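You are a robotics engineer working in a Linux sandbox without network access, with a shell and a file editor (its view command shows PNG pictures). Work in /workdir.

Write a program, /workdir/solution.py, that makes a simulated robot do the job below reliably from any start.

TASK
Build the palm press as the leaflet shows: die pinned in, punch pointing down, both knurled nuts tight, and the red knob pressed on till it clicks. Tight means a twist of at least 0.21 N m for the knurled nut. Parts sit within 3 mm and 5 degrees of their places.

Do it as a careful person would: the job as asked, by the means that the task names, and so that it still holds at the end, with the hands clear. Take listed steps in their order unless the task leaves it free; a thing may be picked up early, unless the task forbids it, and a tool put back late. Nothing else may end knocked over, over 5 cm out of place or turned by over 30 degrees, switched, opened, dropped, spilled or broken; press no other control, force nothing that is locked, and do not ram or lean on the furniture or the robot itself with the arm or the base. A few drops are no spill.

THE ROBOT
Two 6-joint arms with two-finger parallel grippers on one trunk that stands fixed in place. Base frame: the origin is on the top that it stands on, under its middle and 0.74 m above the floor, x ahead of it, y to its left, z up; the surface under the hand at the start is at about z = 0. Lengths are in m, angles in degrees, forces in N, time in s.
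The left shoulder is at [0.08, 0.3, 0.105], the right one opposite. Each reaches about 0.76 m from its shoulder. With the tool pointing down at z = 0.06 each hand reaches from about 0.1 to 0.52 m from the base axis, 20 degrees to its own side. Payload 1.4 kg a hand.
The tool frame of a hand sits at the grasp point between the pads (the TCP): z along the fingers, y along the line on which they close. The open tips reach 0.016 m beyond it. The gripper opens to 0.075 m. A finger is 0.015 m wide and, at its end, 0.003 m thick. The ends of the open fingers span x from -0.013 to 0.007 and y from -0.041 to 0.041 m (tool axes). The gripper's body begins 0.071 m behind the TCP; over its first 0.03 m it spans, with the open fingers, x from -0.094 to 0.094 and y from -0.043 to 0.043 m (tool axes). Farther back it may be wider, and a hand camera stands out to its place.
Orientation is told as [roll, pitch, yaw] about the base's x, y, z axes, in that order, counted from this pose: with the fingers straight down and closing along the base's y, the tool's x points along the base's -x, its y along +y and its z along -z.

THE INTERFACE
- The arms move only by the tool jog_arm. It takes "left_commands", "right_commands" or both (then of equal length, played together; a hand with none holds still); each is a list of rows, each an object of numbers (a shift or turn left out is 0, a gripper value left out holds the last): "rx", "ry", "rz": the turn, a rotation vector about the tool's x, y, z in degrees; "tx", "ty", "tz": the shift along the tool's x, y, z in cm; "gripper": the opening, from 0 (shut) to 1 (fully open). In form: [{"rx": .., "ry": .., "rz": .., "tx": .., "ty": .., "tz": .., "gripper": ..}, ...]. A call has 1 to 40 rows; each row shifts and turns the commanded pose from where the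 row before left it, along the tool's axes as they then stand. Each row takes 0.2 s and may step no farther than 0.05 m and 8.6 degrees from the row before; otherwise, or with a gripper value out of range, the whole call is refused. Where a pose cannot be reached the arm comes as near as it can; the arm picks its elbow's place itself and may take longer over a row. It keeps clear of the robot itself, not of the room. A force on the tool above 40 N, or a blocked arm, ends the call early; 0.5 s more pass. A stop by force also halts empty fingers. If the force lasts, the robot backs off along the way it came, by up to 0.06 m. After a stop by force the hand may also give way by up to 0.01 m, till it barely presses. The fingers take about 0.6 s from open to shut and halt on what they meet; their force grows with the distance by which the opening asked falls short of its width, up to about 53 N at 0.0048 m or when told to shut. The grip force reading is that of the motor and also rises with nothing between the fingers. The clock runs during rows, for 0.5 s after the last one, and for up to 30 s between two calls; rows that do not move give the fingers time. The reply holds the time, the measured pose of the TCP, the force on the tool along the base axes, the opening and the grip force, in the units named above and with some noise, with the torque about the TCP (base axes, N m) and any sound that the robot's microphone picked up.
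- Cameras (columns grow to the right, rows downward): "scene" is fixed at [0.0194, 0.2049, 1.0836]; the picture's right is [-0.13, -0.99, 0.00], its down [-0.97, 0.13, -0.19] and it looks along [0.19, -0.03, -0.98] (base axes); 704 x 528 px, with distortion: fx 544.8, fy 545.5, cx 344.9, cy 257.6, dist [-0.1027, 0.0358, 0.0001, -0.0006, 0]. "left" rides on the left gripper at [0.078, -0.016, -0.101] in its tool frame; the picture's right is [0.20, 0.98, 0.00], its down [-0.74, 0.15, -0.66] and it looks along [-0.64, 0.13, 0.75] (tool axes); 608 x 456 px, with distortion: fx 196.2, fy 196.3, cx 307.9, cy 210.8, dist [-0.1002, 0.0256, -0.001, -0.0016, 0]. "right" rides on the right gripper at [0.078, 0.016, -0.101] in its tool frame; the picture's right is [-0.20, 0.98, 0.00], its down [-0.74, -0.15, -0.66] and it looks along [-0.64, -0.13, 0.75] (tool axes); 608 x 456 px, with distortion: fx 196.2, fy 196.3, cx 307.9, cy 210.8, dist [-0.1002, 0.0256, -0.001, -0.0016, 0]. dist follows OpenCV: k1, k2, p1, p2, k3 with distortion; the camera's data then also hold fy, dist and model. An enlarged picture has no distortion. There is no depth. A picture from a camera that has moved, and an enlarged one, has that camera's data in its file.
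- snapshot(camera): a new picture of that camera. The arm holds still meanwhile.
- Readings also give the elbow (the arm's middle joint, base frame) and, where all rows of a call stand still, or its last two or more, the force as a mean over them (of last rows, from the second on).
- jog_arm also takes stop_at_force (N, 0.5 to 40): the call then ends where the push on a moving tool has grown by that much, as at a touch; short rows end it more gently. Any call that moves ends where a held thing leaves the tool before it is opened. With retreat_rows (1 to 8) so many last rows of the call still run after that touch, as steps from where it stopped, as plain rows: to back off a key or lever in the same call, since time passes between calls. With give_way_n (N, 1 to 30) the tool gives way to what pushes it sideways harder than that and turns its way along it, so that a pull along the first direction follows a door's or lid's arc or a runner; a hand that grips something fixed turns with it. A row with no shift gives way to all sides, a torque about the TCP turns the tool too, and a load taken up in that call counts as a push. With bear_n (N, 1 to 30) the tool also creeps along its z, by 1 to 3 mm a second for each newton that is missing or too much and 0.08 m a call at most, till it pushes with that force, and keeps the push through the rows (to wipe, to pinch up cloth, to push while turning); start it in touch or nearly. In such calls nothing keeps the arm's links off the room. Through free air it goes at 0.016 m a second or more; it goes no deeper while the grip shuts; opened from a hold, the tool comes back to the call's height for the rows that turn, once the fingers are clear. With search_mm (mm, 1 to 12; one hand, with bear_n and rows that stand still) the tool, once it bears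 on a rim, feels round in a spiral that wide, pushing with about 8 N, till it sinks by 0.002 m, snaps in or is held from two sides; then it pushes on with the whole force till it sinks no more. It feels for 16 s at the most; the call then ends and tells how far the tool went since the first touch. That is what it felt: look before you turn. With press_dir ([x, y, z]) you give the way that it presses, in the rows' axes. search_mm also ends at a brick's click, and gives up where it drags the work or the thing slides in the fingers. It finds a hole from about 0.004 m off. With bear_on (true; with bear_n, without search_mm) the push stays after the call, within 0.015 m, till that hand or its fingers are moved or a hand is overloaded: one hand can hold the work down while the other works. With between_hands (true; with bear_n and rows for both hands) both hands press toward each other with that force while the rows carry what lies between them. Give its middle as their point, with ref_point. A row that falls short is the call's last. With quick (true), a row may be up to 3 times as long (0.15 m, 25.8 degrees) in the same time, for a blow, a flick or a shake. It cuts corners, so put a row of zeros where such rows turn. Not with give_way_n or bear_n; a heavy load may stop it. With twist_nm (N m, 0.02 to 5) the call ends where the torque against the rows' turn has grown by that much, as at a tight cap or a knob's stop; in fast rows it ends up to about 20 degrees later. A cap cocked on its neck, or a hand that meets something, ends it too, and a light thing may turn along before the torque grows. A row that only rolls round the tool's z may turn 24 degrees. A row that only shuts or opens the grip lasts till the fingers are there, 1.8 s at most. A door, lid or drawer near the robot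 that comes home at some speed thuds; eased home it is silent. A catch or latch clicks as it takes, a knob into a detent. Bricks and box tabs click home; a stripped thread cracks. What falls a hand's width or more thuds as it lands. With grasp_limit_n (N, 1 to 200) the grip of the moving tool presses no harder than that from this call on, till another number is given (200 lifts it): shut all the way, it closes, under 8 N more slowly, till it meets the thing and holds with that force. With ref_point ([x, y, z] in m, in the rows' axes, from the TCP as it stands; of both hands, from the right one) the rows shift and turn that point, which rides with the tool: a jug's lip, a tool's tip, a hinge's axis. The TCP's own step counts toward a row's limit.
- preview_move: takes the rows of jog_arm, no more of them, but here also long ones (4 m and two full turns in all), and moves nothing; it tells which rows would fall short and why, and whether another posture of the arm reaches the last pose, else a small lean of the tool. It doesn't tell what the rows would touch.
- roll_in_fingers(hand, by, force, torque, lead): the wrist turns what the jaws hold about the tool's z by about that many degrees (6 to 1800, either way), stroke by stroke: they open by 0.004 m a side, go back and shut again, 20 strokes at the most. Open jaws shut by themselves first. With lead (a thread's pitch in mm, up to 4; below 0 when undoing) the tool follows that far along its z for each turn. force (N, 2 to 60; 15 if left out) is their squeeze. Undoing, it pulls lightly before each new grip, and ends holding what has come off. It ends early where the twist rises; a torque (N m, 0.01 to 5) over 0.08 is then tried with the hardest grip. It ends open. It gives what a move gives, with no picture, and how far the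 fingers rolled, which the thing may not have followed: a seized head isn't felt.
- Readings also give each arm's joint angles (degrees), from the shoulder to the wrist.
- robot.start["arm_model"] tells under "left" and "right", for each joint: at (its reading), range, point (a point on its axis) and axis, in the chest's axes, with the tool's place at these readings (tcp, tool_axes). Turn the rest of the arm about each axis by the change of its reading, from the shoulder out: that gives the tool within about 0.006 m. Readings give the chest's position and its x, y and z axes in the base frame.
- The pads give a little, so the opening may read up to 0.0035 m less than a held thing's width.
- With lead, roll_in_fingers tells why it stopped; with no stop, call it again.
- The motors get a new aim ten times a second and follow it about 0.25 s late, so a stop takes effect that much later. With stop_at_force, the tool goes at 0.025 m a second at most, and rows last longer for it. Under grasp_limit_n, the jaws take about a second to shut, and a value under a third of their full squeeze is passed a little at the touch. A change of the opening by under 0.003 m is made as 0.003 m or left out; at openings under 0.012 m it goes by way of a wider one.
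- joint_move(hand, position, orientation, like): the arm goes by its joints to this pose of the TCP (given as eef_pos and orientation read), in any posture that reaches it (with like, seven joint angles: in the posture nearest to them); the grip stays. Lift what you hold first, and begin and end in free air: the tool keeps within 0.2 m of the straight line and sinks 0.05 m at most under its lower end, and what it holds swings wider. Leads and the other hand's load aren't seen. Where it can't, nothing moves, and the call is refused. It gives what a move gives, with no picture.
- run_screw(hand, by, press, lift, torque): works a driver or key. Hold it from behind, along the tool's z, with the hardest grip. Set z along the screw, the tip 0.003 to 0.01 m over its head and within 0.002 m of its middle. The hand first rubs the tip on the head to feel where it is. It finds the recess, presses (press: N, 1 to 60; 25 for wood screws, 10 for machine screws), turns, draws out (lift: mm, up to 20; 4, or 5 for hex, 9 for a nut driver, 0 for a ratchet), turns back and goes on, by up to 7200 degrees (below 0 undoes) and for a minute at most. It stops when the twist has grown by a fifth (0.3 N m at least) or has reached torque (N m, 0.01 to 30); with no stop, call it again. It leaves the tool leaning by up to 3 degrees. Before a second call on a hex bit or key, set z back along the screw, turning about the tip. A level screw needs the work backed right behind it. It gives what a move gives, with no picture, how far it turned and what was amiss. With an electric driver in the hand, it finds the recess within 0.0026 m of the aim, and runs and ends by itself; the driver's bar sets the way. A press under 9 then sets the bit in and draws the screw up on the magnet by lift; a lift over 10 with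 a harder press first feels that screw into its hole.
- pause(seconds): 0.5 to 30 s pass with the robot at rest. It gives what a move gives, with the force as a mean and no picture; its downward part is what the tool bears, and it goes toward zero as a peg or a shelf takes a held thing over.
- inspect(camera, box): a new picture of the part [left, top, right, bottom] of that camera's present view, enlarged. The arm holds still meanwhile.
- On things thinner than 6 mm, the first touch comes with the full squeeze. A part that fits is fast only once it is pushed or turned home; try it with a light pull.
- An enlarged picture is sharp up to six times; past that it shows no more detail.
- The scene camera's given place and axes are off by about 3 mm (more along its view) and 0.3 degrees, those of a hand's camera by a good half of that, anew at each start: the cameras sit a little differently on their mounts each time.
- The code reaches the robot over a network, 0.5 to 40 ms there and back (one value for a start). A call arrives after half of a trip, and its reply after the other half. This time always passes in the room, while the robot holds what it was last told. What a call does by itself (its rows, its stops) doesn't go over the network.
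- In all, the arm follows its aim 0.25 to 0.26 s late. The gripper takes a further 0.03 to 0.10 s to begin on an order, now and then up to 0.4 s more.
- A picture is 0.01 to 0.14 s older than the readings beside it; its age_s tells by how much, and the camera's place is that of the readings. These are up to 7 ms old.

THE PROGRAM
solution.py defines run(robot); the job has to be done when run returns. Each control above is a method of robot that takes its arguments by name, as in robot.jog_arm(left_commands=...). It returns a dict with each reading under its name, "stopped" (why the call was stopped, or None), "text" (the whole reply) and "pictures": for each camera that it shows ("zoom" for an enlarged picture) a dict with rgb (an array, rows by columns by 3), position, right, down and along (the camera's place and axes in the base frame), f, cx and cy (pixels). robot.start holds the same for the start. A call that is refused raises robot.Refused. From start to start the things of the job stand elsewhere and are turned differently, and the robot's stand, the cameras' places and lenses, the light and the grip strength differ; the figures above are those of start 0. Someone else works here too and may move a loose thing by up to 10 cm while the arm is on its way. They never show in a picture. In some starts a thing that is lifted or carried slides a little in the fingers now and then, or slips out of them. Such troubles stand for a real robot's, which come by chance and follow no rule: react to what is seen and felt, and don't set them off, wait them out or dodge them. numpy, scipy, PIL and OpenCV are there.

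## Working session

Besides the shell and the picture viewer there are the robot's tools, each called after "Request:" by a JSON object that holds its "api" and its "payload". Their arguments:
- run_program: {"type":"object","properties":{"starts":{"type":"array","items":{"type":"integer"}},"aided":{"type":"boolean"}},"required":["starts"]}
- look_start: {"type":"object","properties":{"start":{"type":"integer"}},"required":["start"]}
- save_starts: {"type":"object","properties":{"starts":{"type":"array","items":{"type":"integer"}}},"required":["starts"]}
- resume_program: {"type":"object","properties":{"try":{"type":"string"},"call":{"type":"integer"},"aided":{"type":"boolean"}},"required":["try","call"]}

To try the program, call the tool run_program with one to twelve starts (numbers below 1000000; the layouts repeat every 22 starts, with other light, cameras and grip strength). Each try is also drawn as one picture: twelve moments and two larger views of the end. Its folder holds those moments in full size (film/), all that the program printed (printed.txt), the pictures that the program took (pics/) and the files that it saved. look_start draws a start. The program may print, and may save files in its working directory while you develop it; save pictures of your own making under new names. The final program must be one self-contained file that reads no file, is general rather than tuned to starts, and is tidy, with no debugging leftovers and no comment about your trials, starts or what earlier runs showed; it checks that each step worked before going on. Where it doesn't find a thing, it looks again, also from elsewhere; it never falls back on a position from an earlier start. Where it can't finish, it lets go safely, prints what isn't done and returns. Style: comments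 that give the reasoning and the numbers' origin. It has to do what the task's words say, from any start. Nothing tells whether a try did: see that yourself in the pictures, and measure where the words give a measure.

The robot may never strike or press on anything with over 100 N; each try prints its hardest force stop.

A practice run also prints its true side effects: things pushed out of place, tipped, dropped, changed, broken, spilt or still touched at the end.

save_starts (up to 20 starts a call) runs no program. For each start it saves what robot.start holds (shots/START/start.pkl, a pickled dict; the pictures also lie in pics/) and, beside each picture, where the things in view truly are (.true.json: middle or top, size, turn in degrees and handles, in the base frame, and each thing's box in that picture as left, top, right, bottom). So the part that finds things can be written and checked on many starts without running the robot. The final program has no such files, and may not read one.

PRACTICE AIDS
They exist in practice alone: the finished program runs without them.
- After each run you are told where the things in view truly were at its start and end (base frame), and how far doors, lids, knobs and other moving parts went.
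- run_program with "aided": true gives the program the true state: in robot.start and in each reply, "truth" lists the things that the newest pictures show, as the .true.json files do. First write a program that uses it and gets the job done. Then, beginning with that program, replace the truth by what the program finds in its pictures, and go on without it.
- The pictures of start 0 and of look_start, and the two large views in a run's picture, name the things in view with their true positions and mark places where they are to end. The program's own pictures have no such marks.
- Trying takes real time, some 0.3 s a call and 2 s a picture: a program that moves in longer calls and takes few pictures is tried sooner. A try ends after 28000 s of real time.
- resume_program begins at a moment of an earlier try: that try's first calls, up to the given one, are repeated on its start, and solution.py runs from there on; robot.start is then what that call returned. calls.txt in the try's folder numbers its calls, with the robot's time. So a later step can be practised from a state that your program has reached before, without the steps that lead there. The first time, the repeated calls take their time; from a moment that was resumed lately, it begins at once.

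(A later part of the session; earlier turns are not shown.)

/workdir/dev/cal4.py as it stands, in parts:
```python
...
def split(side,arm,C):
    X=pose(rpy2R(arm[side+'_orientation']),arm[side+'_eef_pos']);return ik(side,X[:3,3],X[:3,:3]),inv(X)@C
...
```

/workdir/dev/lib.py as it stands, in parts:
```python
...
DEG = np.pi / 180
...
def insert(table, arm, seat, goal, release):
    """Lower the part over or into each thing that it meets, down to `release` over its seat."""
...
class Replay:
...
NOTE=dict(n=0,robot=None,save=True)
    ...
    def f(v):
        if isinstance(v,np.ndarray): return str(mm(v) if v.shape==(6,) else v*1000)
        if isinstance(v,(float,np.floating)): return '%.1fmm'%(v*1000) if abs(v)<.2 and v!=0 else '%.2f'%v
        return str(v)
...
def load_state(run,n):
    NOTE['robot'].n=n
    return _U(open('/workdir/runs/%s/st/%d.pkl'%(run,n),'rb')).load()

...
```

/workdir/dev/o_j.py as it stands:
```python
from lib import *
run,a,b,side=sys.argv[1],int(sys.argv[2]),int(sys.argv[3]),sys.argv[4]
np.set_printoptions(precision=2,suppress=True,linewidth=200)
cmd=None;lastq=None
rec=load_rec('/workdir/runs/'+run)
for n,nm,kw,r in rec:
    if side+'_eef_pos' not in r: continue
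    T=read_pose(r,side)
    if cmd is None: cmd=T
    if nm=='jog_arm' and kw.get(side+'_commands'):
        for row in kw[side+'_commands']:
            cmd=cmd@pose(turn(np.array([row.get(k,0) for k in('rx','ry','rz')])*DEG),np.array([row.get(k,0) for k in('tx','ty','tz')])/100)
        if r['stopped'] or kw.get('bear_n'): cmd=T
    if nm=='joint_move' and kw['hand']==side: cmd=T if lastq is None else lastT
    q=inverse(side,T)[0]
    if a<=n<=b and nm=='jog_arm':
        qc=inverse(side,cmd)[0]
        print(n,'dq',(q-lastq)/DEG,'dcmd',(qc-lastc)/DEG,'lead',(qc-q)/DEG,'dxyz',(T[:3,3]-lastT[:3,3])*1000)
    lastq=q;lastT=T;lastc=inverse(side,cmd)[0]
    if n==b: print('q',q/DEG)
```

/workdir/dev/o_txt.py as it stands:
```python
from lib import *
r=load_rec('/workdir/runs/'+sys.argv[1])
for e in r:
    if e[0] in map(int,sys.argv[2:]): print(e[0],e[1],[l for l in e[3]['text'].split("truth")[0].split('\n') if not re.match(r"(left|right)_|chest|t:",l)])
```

View /workdir/view/a.png

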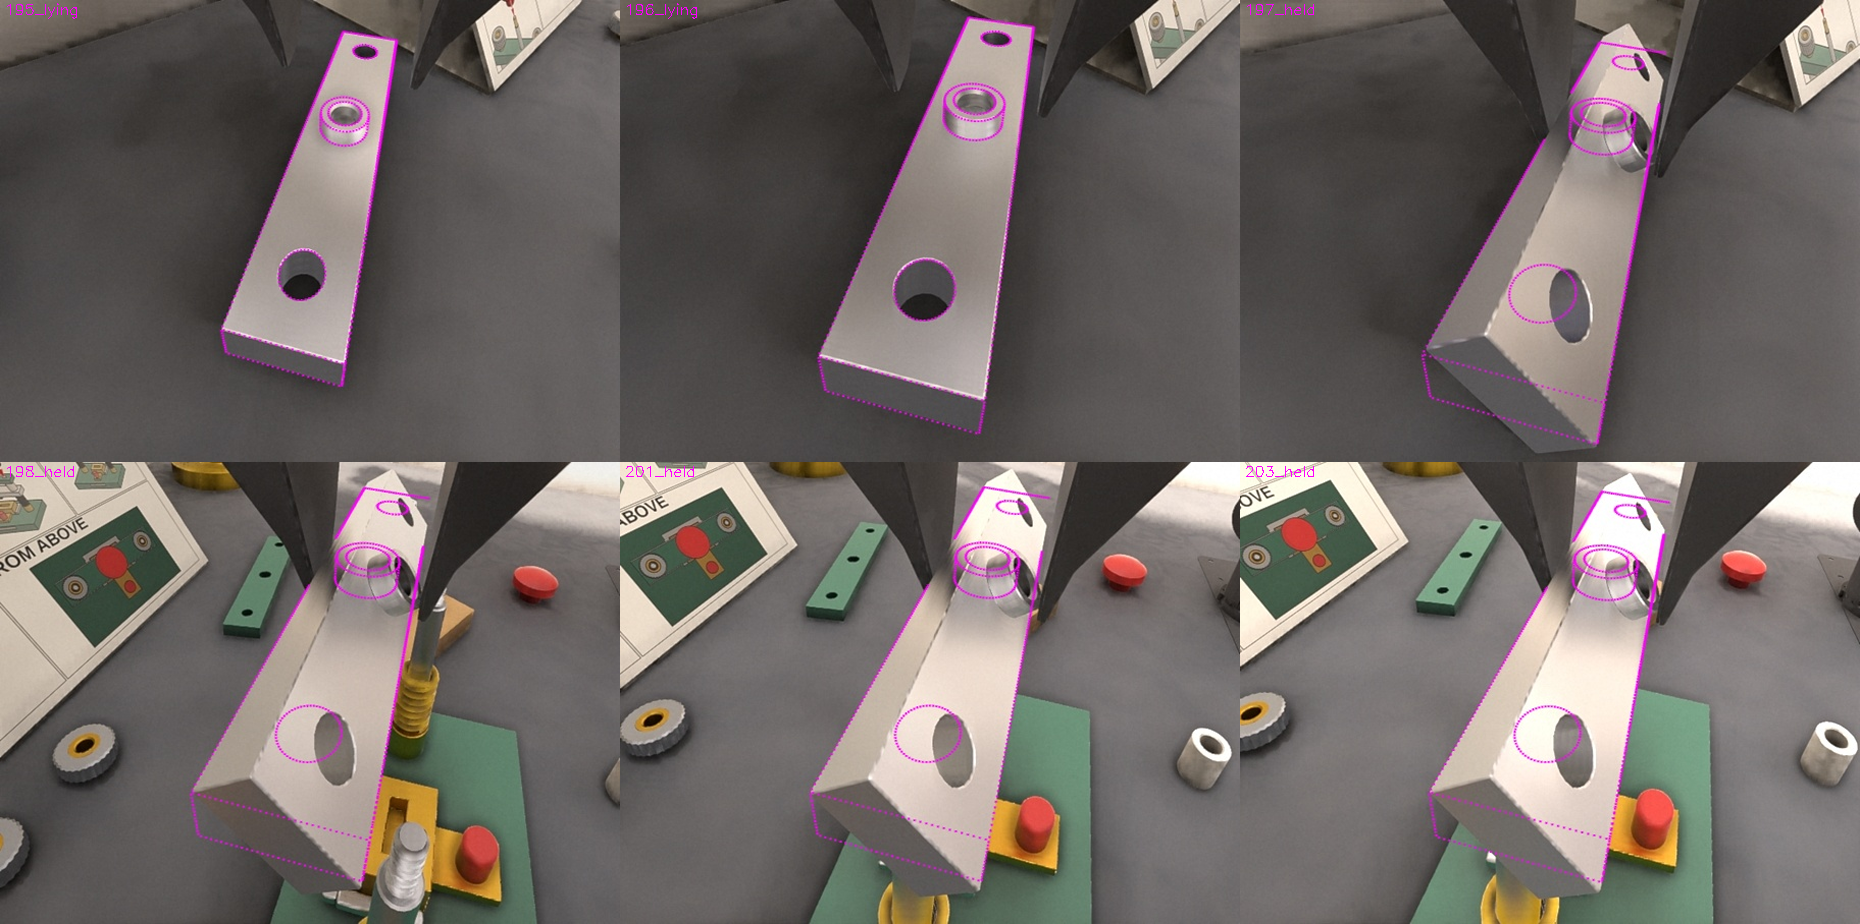

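```bash
cd /workdir/dev; python3 o_j.py 037_start113 578 586 left; python3 o_j.py 037_start125 551 577 right; cat > /tmp/t.py <<'EOF'
import sys;sys.path.insert(0,'/workdir/dev')
from lib import *
class R: n=0
NOTE['robot']=R()
import glob
for run,ns in(('037_start113',None),('037_start125',None)):
    for n in sorted(int(f.split('/')[-1][:-4]) for f in glob.glob('/workdir/runs/%s/st/*'%run))[::3]:
        tb=load_state(run,n)[0]
        print(run,n,*[(a.side[0],a.bias/DEG,a.slack/DEG) for a in tb.arms])
EOF
python3 /tmp/t.py | sed 's/array//g'
```

```text
578 dq [-57.33  13.94   1.    -4.13 -15.28 -54.71] dcmd [-57.93  12.43   4.1   -6.62 -15.88 -55.22] lead [ 0.46 -0.65  1.65 -0.98 -0.37 -0.  ] dxyz [ 249.4  362.2 -108.8]
580 dq [-0.04  0.04  4.87 -5.45 -0.11  0.02] dcmd [-0.12 -1.39  5.71 -5.89 -0.37 -0.  ] lead [ 0.38 -2.07  2.49 -1.42 -0.63 -0.02] dxyz [  4.1   0.  -21.4]
582 dq [-0.03 -0.02  4.19 -4.52 -0.63  0.07] dcmd [-0.13 -0.53  4.3  -5.03 -0.22 -0.  ] lead [ 0.29 -2.58  2.6  -1.93 -0.23 -0.09] dxyz [  1.3  -1.6 -18. ]
583 dq [ 0.   -0.48  1.23 -1.15  0.15 -0.16] dcmd [-0.09 -0.47  0.88 -0.94  0.96 -0.06] lead [ 0.2  -2.58  2.24 -1.72  0.58  0.01] dxyz [ 0.1  0.5 -1.6]
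584 dq [-0.14  0.01  0.74  0.08  0.28  0.09] dcmd [-0.09 -0.    0.87  1.25  0.25  0.42] lead [ 0.25 -2.59  2.37 -0.56  0.55  0.33] dxyz [-3.7  2.  -3.8]
585 dq [ 0.16  0.04 -0.02  0.08 -0.07 -0.07] dcmd [ 0.65  0.    0.13  0.12 -0.   -0.  ] lead [ 0.75 -2.63  2.52 -0.52  0.62  0.4 ] dxyz [-0.3 -1.5 -0.2]
586 dq [-0.08 -0.15  0.31 -0.16  0.    0.02] dcmd [-0.21 -0.05  0.15  0.04 -0.    0.07] lead [ 0.62 -2.52  2.36 -0.32  0.62  0.45] dxyz [-0.5  0.7 -0.2]
q [  0.39  45.2   62.42  60.21  73.63 -53.12]
551 dq [ 2.5  -4.67  7.62 -4.72  0.95  1.75] dcmd [ 2.5  -5.49  7.64 -5.46  1.13  2.41] lead [ 0.33 -2.59  0.42 -2.63  0.01 -0.02] dxyz [-20.3   3.1  -0.7]
552 dq [ 0.04 -1.36  1.54  0.11  0.32  0.46] dcmd [ 0.   -0.84  0.71  1.68  0.09  0.28] lead [ 0.3  -2.07 -0.41 -1.06 -0.22 -0.2 ] dxyz [-3.7 -5.7  1.3]
553 dq [ 0.08  0.03  1.5  -1.94 -0.32 -0.32] dcmd [-0.   -0.07  2.1  -3.17 -1.   -0.6 ] lead [ 0.22 -2.17  0.19 -2.28 -0.89 -0.48] dxyz [ 1.   3.7 -5.9]
554 dq [-0.24 -0.06  0.4   0.02  0.2   0.2 ] dcmd [-0.29 -0.11  0.41  0.84  0.6   0.37] lead [ 0.16 -2.22  0.19 -1.47 -0.5  -0.31] dxyz [ 1.1 -2.4 -1.9]
557 dq [ 0.09  0.01  0.14  0.37 -0.23 -0.08] dcmd [-0.    1.21  0.12  0.58 -0.73 -0.38] lead [ 0.07 -1.02  0.17 -1.25 -1.   -0.61] dxyz [-2.2 -0.8 -1.2]
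558 dq [-0.09  0.02  0.31  0.01  0.04 -0.01] dcmd [-0.17  0.13  0.    0.13 -0.    0.  ] lead [-0.01 -0.91 -0.14 -1.14 -1.04 -0.6 ] dxyz [ 0.1 -1.2 -1.9]
559 dq [-0.02  0.22 -0.6   0.54 -0.04 -0.06] dcmd [-0.    0.11 -0.91  0.05  0.   -0.  ] lead [ 0.01 -1.02 -0.45 -1.63 -1.   -0.54] dxyz [ 0.  -0.1  1.1]
560 dq [ 0.04 -0.11  0.11 -0.87  0.03  0.21] dcmd [-0.   -0.95  0.56 -1.61  0.    0.37] lead [-0.03 -1.86  0.01 -2.37 -1.03 -0.38] dxyz [1.5 2.6 1.3]
561 dq [-0.06  0.05  0.23  0.49 -0.05 -0.11] dcmd [-0.04  0.01  0.17  1.16 -0.   -0.37] lead [-0.01 -1.9  -0.06 -1.7  -0.98 -0.64] dxyz [-1.2 -2.3 -2.2]
562 dq [ 0.01 -0.07 -0.11 -0.22  0.06  0.05] dcmd [-0.   -0.   -0.54 -0.91  0.   -0.  ] lead [-0.03 -1.83 -0.49 -2.38 -1.04 -0.69] dxyz [0.7 0.9 1.4]
563 dq [ 0.03 -0.08  0.14 -0.07  0.01  0.02] dcmd [-0.    0.    0.38  0.73  0.   -0.07] lead [-0.05 -1.75 -0.25 -1.59 -1.05 -0.79] dxyz [-0.3 -0.1 -0.1]
564 dq [-0.02  0.11 -0.15  0.13  0.04 -0.04] dcmd [-0.    0.71 -0.38  0.25  0.   -0.1 ] lead [-0.03 -1.16 -0.48 -1.47 -1.09 -0.84] dxyz [ 0.3 -0.1 -0.2]
565 dq [-0.03 -0.    0.03  0.18 -0.13 -0.43] dcmd [-0.    0.    0.38  0.1  -0.09 -0.05] lead [-0.   -1.15 -0.13 -1.55 -1.05 -0.46] dxyz [-0.3 -0.6 -0.3]
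566 dq [-0.12 -0.    0.59 -1.34  0.01  0.38] dcmd [-0.   -0.96  1.3  -2.28  0.69  0.7 ] lead [ 0.12 -2.11  0.58 -2.49 -0.37 -0.14] dxyz [ 2.7  2.4 -1.6]
567 dq [ 0.15 -0.86  1.34 -1.24  0.04  0.11] dcmd [ 0.28 -0.33  1.22 -0.25  0.04  0.01] lead [ 0.25 -1.58  0.47 -1.5  -0.37 -0.24] dxyz [-1.   0.5  0.5]
568 dq [ 0.04  0.32 -0.58  1.5  -0.01 -0.09] dcmd [-0.    1.13 -2.17  2.07 -0.01 -0.35] lead [ 0.21 -0.76 -1.12 -0.93 -0.38 -0.5 ] dxyz [-2.5 -3.  -1. ]
569 dq [ 0.06 -0.01  0.2  -0.84  0.06 -0.01] dcmd [-0.    0.18  1.58 -2.2  -0.    0.  ] lead [ 0.15 -0.57  0.26 -2.29 -0.44 -0.49] dxyz [1.4 2.4 0. ]
570 dq [-0.17  0.6  -0.94  0.88 -0.07 -0.05] dcmd [-0.23  0.34 -1.17  1.55 -0.63  0.02] lead [ 0.1  -0.83  0.03 -1.62 -0.99 -0.42] dxyz [ 1.  -0.6 -0.3]
571 dq [ 0.04 -0.4   0.53 -0.47 -0.06 -0.04] dcmd [ 0.23 -1.46  1.45 -1.63 -0.    0.32] lead [ 0.29 -1.9   0.95 -2.79 -0.94 -0.06] dxyz [-0.5  0.1  0.6]
572 dq [-0.01 -0.03  0.07 -0.07  0.04  0.08] dcmd [ 0.04  0.9  -1.55  1.71  0.6   0.1 ] lead [ 0.34 -0.97 -0.68 -1.01 -0.37 -0.04] dxyz [ 0.1 -0.1 -0.1]
573 dq [ 0.05  0.02  0.01 -0.02 -0.02 -0.05] dcmd [ 0.06  0.01  1.2  -1.58  0.04  0.01] lead [ 0.35 -0.98  0.51 -2.57 -0.31  0.02] dxyz [-0.3  0.3 -0.2]
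574 dq [-0.    0.03 -0.07  0.1   0.1   0.06] dcmd [-0.    0.15 -1.1   1.5   0.06  0.06] lead [ 0.35 -0.86 -0.52 -1.17 -0.35  0.02] dxyz [ 0.1 -0.3  0. ]
575 dq [ 0.07  0.04 -0.06  0.03 -0.01 -0.03] dcmd [ 0.    0.    1.17 -1.55 -0.01  0.01] lead [ 0.28 -0.89  0.7  -2.74 -0.34  0.06] dxyz [-0.4  0.4  0. ]
576 dq [-0.24 -0.01  0.06 -0.04 -0.02 -0.03] dcmd [-0.33  0.09  0.07  1.39 -0.01  0.01] lead [ 0.19 -0.79  0.71 -1.31 -0.33  0.11] dxyz [ 1.5 -1.  -0.2]
577 dq [ 0.18 -0.1   0.17 -0.09  0.04  0.08] dcmd [ 0.22  0.09  0.07  0.53 -0.01  0.06] lead [ 0.23 -0.61  0.61 -0.69 -0.37  0.09] dxyz [-1.3  0.5 -0.1]
q [ 53.83  23.44  67.38  63.2   72.66 -31.78]
037_start113 90 ('l', ([ 0.04,  0.08, -0.27,  0.05, -0.12, -0.06]), ([0.23, 0.47, 0.35, 0.56, 0.37, 0.39])) ('r', ([ 0.22,  0.05, -0.09,  0.09,  0.17,  0.17]), ([0.26, 0.5 , 0.33, 0.24, 0.19, 0.28]))
037_start113 422 ('l', ([-0.01, -0.21,  0.17, -0.52, -0.11, -0.04]), ([0.12, 0.68, 0.45, 0.45, 0.36, 0.23])) ('r', ([-0.1 , -0.28, -0.1 , -0.33, -0.16, -0.09]), ([0.18, 0.48, 0.47, 0.53, 0.19, 0.1 ]))
037_start113 577 ('l', ([ 1.12, -0.71, -0.14,  0.28,  0.28,  0.54]), ([0.27, 0.83, 0.27, 0.23, 0.3 , 0.25])) ('r', ([-0.15, -0.29, -0.11, -0.06, -0.24, -0.27]), ([0.12, 0.48, 0.4 , 0.54, 0.14, 0.11]))
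037_start113 792 ('l', ([-0.33, -0.09,  0.35, -0.35, -0.48, -0.23]), ([0.31, 0.7 , 0.44, 0.59, 0.31, 0.25])) ('r', ([ 0.16, -0.39,  0.  , -0.  ,  0.17,  0.11]), ([0.17, 0.53, 0.51, 0.49, 0.15, 0.11]))
037_start113 1113 ('l', ([ 0.09, -0.14,  0.08, -0.24,  0.05, -0.02]), ([0.23, 0.67, 0.23, 0.5 , 0.42, 0.39])) ('r', ([-0.06, -0.04, -0.09,  0.03, -0.23, -0.1 ]), ([0.2 , 0.58, 0.6 , 0.55, 0.47, 0.31]))
037_start125 91 ('l', ([ 0.22, -0.14,  0.04,  0.13,  0.04,  0.27]), ([0.27, 0.54, 0.46, 0.19, 0.16, 0.32])) ('r', ([-0.03,  0.01,  0.02, -0.12, -0.23, -0.07]), ([0.18, 0.5 , 0.38, 0.55, 0.3 , 0.5 ]))
037_start125 266 ('l', ([-0.08,  0.17, -0.44, -0.11, -0.07, -0.11]), ([0.1 , 0.59, 0.59, 0.61, 0.4 , 0.11])) ('r', ([-0.03,  0.01,  0.02, -0.12, -0.23, -0.07]), ([0.18, 0.5 , 0.38, 0.55, 0.3 , 0.5 ]))
037_start125 402 ('l', ([ 0.  , -0.31, -0.2 , -0.17, -0.11, -0.11]), ([0.1 , 0.51, 0.49, 0.53, 0.43, 0.2 ])) ('r', ([-0.03,  0.01,  0.02, -0.12, -0.23, -0.07]), ([0.18, 0.5 , 0.38, 0.55, 0.3 , 0.5 ]))
037_start125 530 ('l', ([-0.02, -0.25,  0.11, -0.32,  0.16, -0.09]), ([0.1 , 0.56, 0.57, 0.71, 0.54, 0.27])) ('r', ([-0.03,  0.01,  0.02, -0.12, -0.23, -0.07]), ([0.18, 0.5 , 0.38, 0.55, 0.3 , 0.5 ]))
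037_start125 864 ('l', ([ 0.06,  0.06, -0.42,  0.1 ,  0.14,  0.21]), ([0.24, 0.57, 0.43, 0.76, 0.54, 0.46])) ('r', ([-0.12, -0.23,  0.22,  0.55,  0.19, -0.01]), ([0.13, 0.68, 0.35, 0.55, 0.36, 0.23]))
```

```bash
cd /workdir/dev; python3 o_j.py 037_start113 525 577 left | awk '{print $1,$0}' | sed 's/dq.*lead/lead/' | cut -d' ' -f2- | awk 'NR%2==0' | cut -c1-110 | paste - -; python3 o_txt.py 037_start113 $(seq 530 578) | grep -v "joints allow a turn about the tool's z of: \[[-0-9., ]*\]\"\]$" | grep -v "\[\]$" | cut -c1-420
```

```text
526 lead [ 0.92 -0.84 -0.16 -0.13  0.06  0.66] dxyz [ 0.3 -0.1  0.2]	528 lead [ 0.93  0.02 -0.43  1.07  0.1   0.61] dxyz [ 3.1 -0.8 92. ]
535 lead [ 0.03 -1.17  0.61  0.46  0.32  0.15] dxyz [ -1.8   0.6 -27.7]	537 lead [-0.08 -2.01  0.77  0.59 -0.42 -0.61] dxyz [-1.4  0.  -3.7]
539 lead [-0.17 -1.81  0.7   0.65 -0.51 -0.57] dxyz [ 0.   0.  -0.1]	541 lead [ 1.48  0.37 -0.77  0.83 -0.23  0.16] dxyz [  55.2 -444.5  126.6]
543 lead [ 0.94  0.53 -1.22  0.55  0.49  1.08] dxyz [ 4.5 -3.3 -0.5]	548 lead [ 0.95 -1.47 -0.01  0.03  0.53  0.3 ] dxyz [ -1.1   4.4 -16.4]
552 lead [ 1.03 -1.62 -0.3  -0.48  0.65  0.42] dxyz [1.2 0.5 3.5]	554 lead [ 1.06 -0.26  0.06  0.18  0.13  0.75] dxyz [1.4 0.1 3.5]
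556 lead [ 1.01 -0.2  -0.15  0.2   0.63  0.79] dxyz [ 1.7 -0.3  3.3]	558 lead [ 1.01 -0.11 -0.76  0.5   0.63  0.45] dxyz [1.2 0.4 1.5]
560 lead [ 1.02 -1.18  0.19 -0.02  0.16  0.65] dxyz [ 0.3  1.6 -3.4]	562 lead [ 0.9  -1.5   0.37 -0.77  0.06  0.34] dxyz [ 0.7 -0.3 -2.8]
564 lead [ 1.15 -1.36  0.31 -0.33  0.07  0.76] dxyz [-1.9 -0.4 -2.1]	566 lead [ 1.   -0.1  -0.56  0.11  0.07  0.8 ] dxyz [ 0.5 -0.5 -5. ]
568 lead [ 1.13 -1.93  1.19 -1.34  0.16  0.87] dxyz [  2.3   0.3 -14. ]	570 lead [ 1.03 -0.13  0.33 -0.76  0.42  0.9 ] dxyz [ 0.9  0.3 -8.7]
572 lead [ 1.08 -0.57 -0.26  0.36  0.26  0.51] dxyz [ 0.4  0.2 -0.1]	
530 inspect ['5.75 times; it has an f, cx and cy of its own']
531 inspect ['5.56 times; it has an f, cx and cy of its own']
532 inspect ['5.33 times; it has an f, cx and cy of its own']
534 inspect ['4.55 times; it has an f, cx and cy of its own']
544 inspect ['1.49 times; it has an f, cx and cy of its own']
545 inspect ['5.27 times; it has an f, cx and cy of its own']
546 inspect ['5.77 times; it has an f, cx and cy of its own']
549 inspect ['1.85 times; it has an f, cx and cy of its own']
550 inspect ['5.25 times; it has an f, cx and cy of its own']
574 inspect ['1.49 times; it has an f, cx and cy of its own']
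575 inspect ['5.28 times; it has an f, cx and cy of its own']
576 inspect ['5.79 times; it has an f, cx and cy of its own']
577 inspect ['5.40 times; it has an f, cx and cy of its own']
```

```bash
cd /workdir/dev; wc -l src/*.py; cat src/45_hand.py
```

```text
   115 src/10_geometry.py
   161 src/20_shapes.py
   133 src/25_things.py
   155 src/30_pictures.py
   122 src/35_colours.py
   152 src/40_arm.py
   264 src/45_hand.py
   181 src/50_table.py
   273 src/55_finding.py
   113 src/60_survey.py
   633 src/70_handling.py
   114 src/80_fastening.py
   197 src/90_job.py
  2613 total


# ---------------------------------------------------------------- the hand's shape (tool frame)
# From the robot's description, with the wedge of the fingers measured in pictures of the hand.

TIP_DEPTH = 16 * MM


def finger(sign):
    """One finger, in two convex pieces, with its pad in the plane y = 0."""
    def piece(*profile):
        return Wedge([(x, sign * y, z) for x, z in profile
                      for y in (0, np.interp(z, (-48, 0, 16), (26, 8, 3)))])
    return [piece((7, 16), (-7, 16), (-46, -30), (-62, -48), (-62, -64), (7, -64), (7, -48)),
            piece((-46, -30), (-96, -52), (-96, -64), (-46, -64), (-46, -48))]


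FINGERS = {sign: finger(sign) for sign in (1, -1)}
FINGER_SKIN = {sign: surface_points(pieces) for sign, pieces in FINGERS.items()}
HAND_BODY = [Box((-96, 8), (-43, 43), (-88, -64)), Box((-96, -70), (-15, 15), (-110, -88)),
             Cylinder(58, (-140, -88), at=(-44, 0))]


def camera_mount(side):
    y = -16 * MIRROR[side]
    return [Box((63, 96), (y - 14, y + 14), (-122, -88)),
            Wedge([(x, middle + dy, z + dz) for x, middle, z in ((-15, 0, -120), (78, y, -110))
                   for dy in (-5, 5) for dz in (-5, 5)])]


BODY_SKIN = {side: surface_points(HAND_BODY + camera_mount(side), 7 * MM) for side in MIRROR}
LINK_RADIUS = 0.045


def hand_skin(side, gap):
    return np.vstack([FINGER_SKIN[sign] + [0, sign * gap / 2, 0] for sign in FINGERS]
                     + [BODY_SKIN[side]])


def link_points(joints):
    """Centres of the balls that stand for the upper arm, the forearm and the wrist."""
    share = np.linspace(0, 1, 7)[:, None]
    return np.concatenate([joints[:, k, None] + share * (joints[:, k + 1] - joints[:, k])[:, None]
                           for k in range(3)], axis=1)


# ---------------------------------------------------------------- cameras and arms

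class Barred(Trouble):
    """The robot keeps the hand short of its aim, to stay clear of itself."""


class Camera:
    def __init__(self, robot, name):
        self.robot, self.name = robot, name
        self.lens = Picture(robot.start["pictures"][name])
        self.grey = table_colour(self.lens)

    def place(self, picture):
        """Give the picture the best known pose of the camera."""
        picture.grey, picture.hiders = self.grey, []
        return picture

    def view(self):
        """The camera's whole field as it is now, without taking a picture."""
        return self.place(self.lens)

    def snapshot(self):
        return self.place(Picture(self.robot.snapshot(camera=self.name)["pictures"][self.name]))

    def enlarge(self, low, high):
        """The part of the field between two pixels, but enlarged no more than the sharp six times."""
        size = self.lens.size
        half = np.minimum(np.maximum((high - low) / 2, size / 12), size / 2)
        middle = np.clip((low + high) / 2, half, size - half)
        box = [int(v) for v in np.r_[middle - half, middle + half]]
        return self.place(Picture(self.robot.inspect(camera=self.name, box=box)["pictures"]["zoom"]))

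    def look(self, points, border=8):
        """An enlarged picture of these points and `border` pixels round them."""
        pixels = np.clip(self.view().project(points), 0, self.lens.size)
        return self.enlarge(pixels.min(0) - border, pixels.max(0) + border)


class Arm(Camera):
    """One arm with its hand and camera. Poses here are true poses, not readings."""

    def __init__(self, robot, side):
        super().__init__(robot, side)
        self.side, self.sounds, self.shunned = side, [], []
        self.held, self.grip, self.width = None, None, 0.0    # a part, its pose in the tool's frame
        self.take_readings(robot.start)
        self.command = read_pose(robot.start, side)
        self.error = ArmError(side, inv(self.command) @ self.lens.read)
        self.fix = np.eye(4)    # what the last picture showed beyond self.error, good near here
        # Friction: a joint moves only once its command leads it by bias +- slack. These are
        # first guesses; both are learnt from each free move.
        self.bias, self.slack = np.zeros(6), np.array([0.3, 0.55, 0.45, 0.6, 0.45, 0.4]) * DEG

    def take_readings(self, reply):
        self.reply = reply
        self.sounds += re.findall(r"\w+", " ".join(re.findall(r"heard:(.*)", reply.get("text", ""))))
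        self.q = inverse(self.side, read_pose(reply, self.side))[0]
        self.opening = reply[self.side + "_finger_gap"]

    @property
    def pose(self):
        return self.fix @ self.error.tool(self.q)[0]

    @property
    def load(self):
        """Points of the held part, in the tool's frame."""
        return None if self.held is None else apply(self.grip, self.held.kind.skin)

    @property
    def holding(self):
        """The pads give, so the opening reads up to 3.5 mm less than the part's width."""
        return -5 * MM < self.opening - self.width < 2 * MM

    def lifting(self, q, force):
        """How far the commands have to lead the joints q to lift the held part with this force."""
        heights = (forward(self.side, q + 1e-4 * np.eye(7, 6))[0] @ self.grip)[:, 2, 3]
        return force * (heights[:6] - heights[6]) / 1e-4 / STIFFNESS

    def bearing(self, q):
        """The lead that the held part's weight takes."""
        return self.lifting(q, self.held.kind.weight) if self.held else np.zeros(6)

    @property
    def lead(self):
        return inverse(self.side, self.command)[0] - self.q - self.bearing(self.q)

    @property
    def push(self):
        """How far below the hand it is commanded, beyond sag and friction; it gives about 0.85 N a mm."""
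        lead = self.lead - self.bias
        heights = forward(self.side, [self.q, self.q + lead - np.clip(lead, -self.slack, self.slack)])[0][:, 2, 3]
        return heights[0] - heights[1]

    def height_over(self, T):
        """How far the held part is above the pose T."""
        return (self.pose @ self.grip)[2, 3] - T[2, 3]

    def joints(self, T):
        return self.error.joints(inv(self.fix) @ T)

    def view(self, tool=None):
        """The camera's whole field, with the tool as it stands or at this pose."""
        return self.place(self.lens, tool)

    def place(self, picture, tool=None):
        tool = self.pose if tool is None else tool
        picture.T, picture.grey, picture.rough = tool @ self.error.seat(), self.grey, not self.error.sightings
        picture.hiders = [(HAND_BODY, tool)] + [
            (pieces, tool @ shift(y=sign * (self.opening / 2 - MM))) for sign, pieces in FINGERS.items()]
        return picture

    def send(self, aims, gaps=None, **options):
        """Command these joint angles, one row each. Returns why the robot stopped, if it did."""
        rows, now = [], self.command
        aims = np.clip(aims, JOINT_LOW + 0.5 * DEG, JOINT_HIGH - 0.5 * DEG)
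        for k, T in enumerate(forward(self.side, aims)[0]):
            step = inv(now) @ T
            pieces = int(max(norm(step[:3, 3]) / 0.048, norm(turn_of(step[:3, :3])) / (8.4 * DEG))) + 1
            for piece in range(pieces):
                goal = nudged(now, between(now, T) / (pieces - piece))
                step, now = inv(now) @ goal, goal
                numbers = np.r_[step[:3, 3] * 100, turn_of(step[:3, :3]) / DEG]
                row = dict(zip(("tx", "ty", "tz", "rx", "ry", "rz"), map(float, numbers)))
                if gaps is not None:
                    row["gripper"] = float(np.clip(gaps[k] / FULL_GAP, 0, 1))
                rows.append((row, goal))
        for first in range(0, len(rows), 40):
            batch = rows[first:first + 40]
            self.take_readings(self.robot.jog_arm(
                **{self.side + "_commands": [row for row, _ in batch]}, **options))
            self.command = batch[-1][1]
            if why := self.reply["stopped"]:
                self.command = read_pose(self.reply, self.side)
                return why
            if "out of reach" in self.reply["text"]:
                self.go_slack()
                return "out of reach"
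        return None

    def with_lead(self, path, free=True):
        """Commands that take the joints along `path` in spite of their friction."""
        q, lead, aims = self.q, self.lead, []
        for goal in path:
            way = np.where(np.abs(goal - q) > 0.04 * DEG, goal - q, 0)
            sense, beyond = np.sign(way), (lead - self.bias) * np.sign(way)
            # A joint that already pushes the right way keeps its lead, so that errors add up
            # till it moves. One that turns back takes up most of its slack, but not all.
            pushing = (beyond > 0.6 * self.slack) & ((np.abs(way) < 1.5 * DEG) | (not free))
            taken_up = np.where(np.abs(way) < 0.5 * DEG, 0.6, 0.85) * self.slack
            lead = np.where((sense == 0) | pushing, lead, self.bias + sense * taken_up)
            q = q + way
            aims.append(q + lead + self.bearing(q))
        return np.array(aims)

    def follow(self, path, gaps=None, free=True):
        """Move through rows of joint angles; `free` says that the hand touches nothing."""
        path = np.atleast_2d(path)
        if joint_room(path).min() < 0:
            raise Trouble(f"the {self.side} arm cannot reach there")
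        before = np.vstack([self.q, path])[max(0, len(path) - 3)]
        # The arm needs two still rows more than a call gives it to come fully to rest.
        rows = [*range(len(path)), -1, -1]
        why = self.send(self.with_lead(path, free)[rows], None if gaps is None else gaps[rows])
        if why:
            raise (Barred if why == "out of reach" else Trouble)(f"the {self.side} arm stopped: {why}")
        if free:
            moved = np.abs(self.q - before) > 0.25 * DEG
            sense = np.sign(self.q - before)
            surprise = np.where(moved, self.lead - self.bias - sense * self.slack, 0)
            surprise = np.clip(surprise, -DEG, DEG)
            self.bias += 0.4 * surprise
            self.slack = np.clip(self.slack + 0.1 * sense * surprise, 0.1 * DEG, 1.5 * DEG)

    def line(self, T, step=12 * MM, gap=None, free=True):
        """Move the tool straight to T."""
        start = self.pose
        way = between(start, T)
        n = int(max(norm(way[:3]) / step, norm(way[3:]) / (5 * DEG))) + 1
        path = self.joints([nudged(start, way * (k + 1) / n) for k in range(n)])
        self.follow(path, None if gap is None else np.full(n, gap), free)

    def settle(self, T, within, points=((0, 0, 0),)):
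        """Nudge the joints till these points of the tool lie within so much of their places.

        Friction leaves each nudge about 0.6 mm off at random, but the arm stays where it stops.
        An arm that is still 4 mm off after two nudges is up against something.
        """
        for nudge in range(8):
            off = np.linalg.norm((apply(self.pose, points) - apply(T, points)) * [1, 1, 0.6], axis=1).max()
            if off < within:
                return
            if off > 4 * MM and nudge >= 2 and np.abs(self.lead - self.bias).max() > 2 * DEG:
                raise Trouble(f"the {self.side} hand is held {off / MM:.0f} mm off its aim")
            self.follow(self.joints(T))

    def set_gap(self, gap, speed=10 * MM):
        """Move the fingers by at most `speed` a row, with the arm still."""
        n = int(abs(gap - self.opening) / speed) + 1
        gaps = np.r_[np.linspace(self.opening, gap, n + 1)[1:], gap]
        self.send(np.tile(inverse(self.side, self.command), (n + 1, 1)), gaps)

    def go_slack(self):
        """Command the pose that the hand has: it stops pushing, and the command is known again."""
        self.command = read_pose(self.reply, self.side)
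        # Right at the robot's own body this is refused; it is asked again once the hand is clear.
        with contextlib.suppress(self.robot.Refused):
            self.take_readings(self.robot.joint_move(
                hand=self.side, position=self.reply[self.side + "_eef_pos"],
                orientation=self.reply[self.side + "_orientation"],
                like=self.reply[self.side + "_joint angles"]))

    def feel_for_hole(self):
        """With the held part on a rim: the robot's spiral search, pressing straight down."""
        self.go_slack()
        self.take_readings(self.robot.jog_arm(
            **{self.side + "_commands": [{}] * 3}, bear_n=8, search_mm=4,
            press_dir=[float(v) for v in -self.pose[2, :3]]))
        self.go_slack()
```

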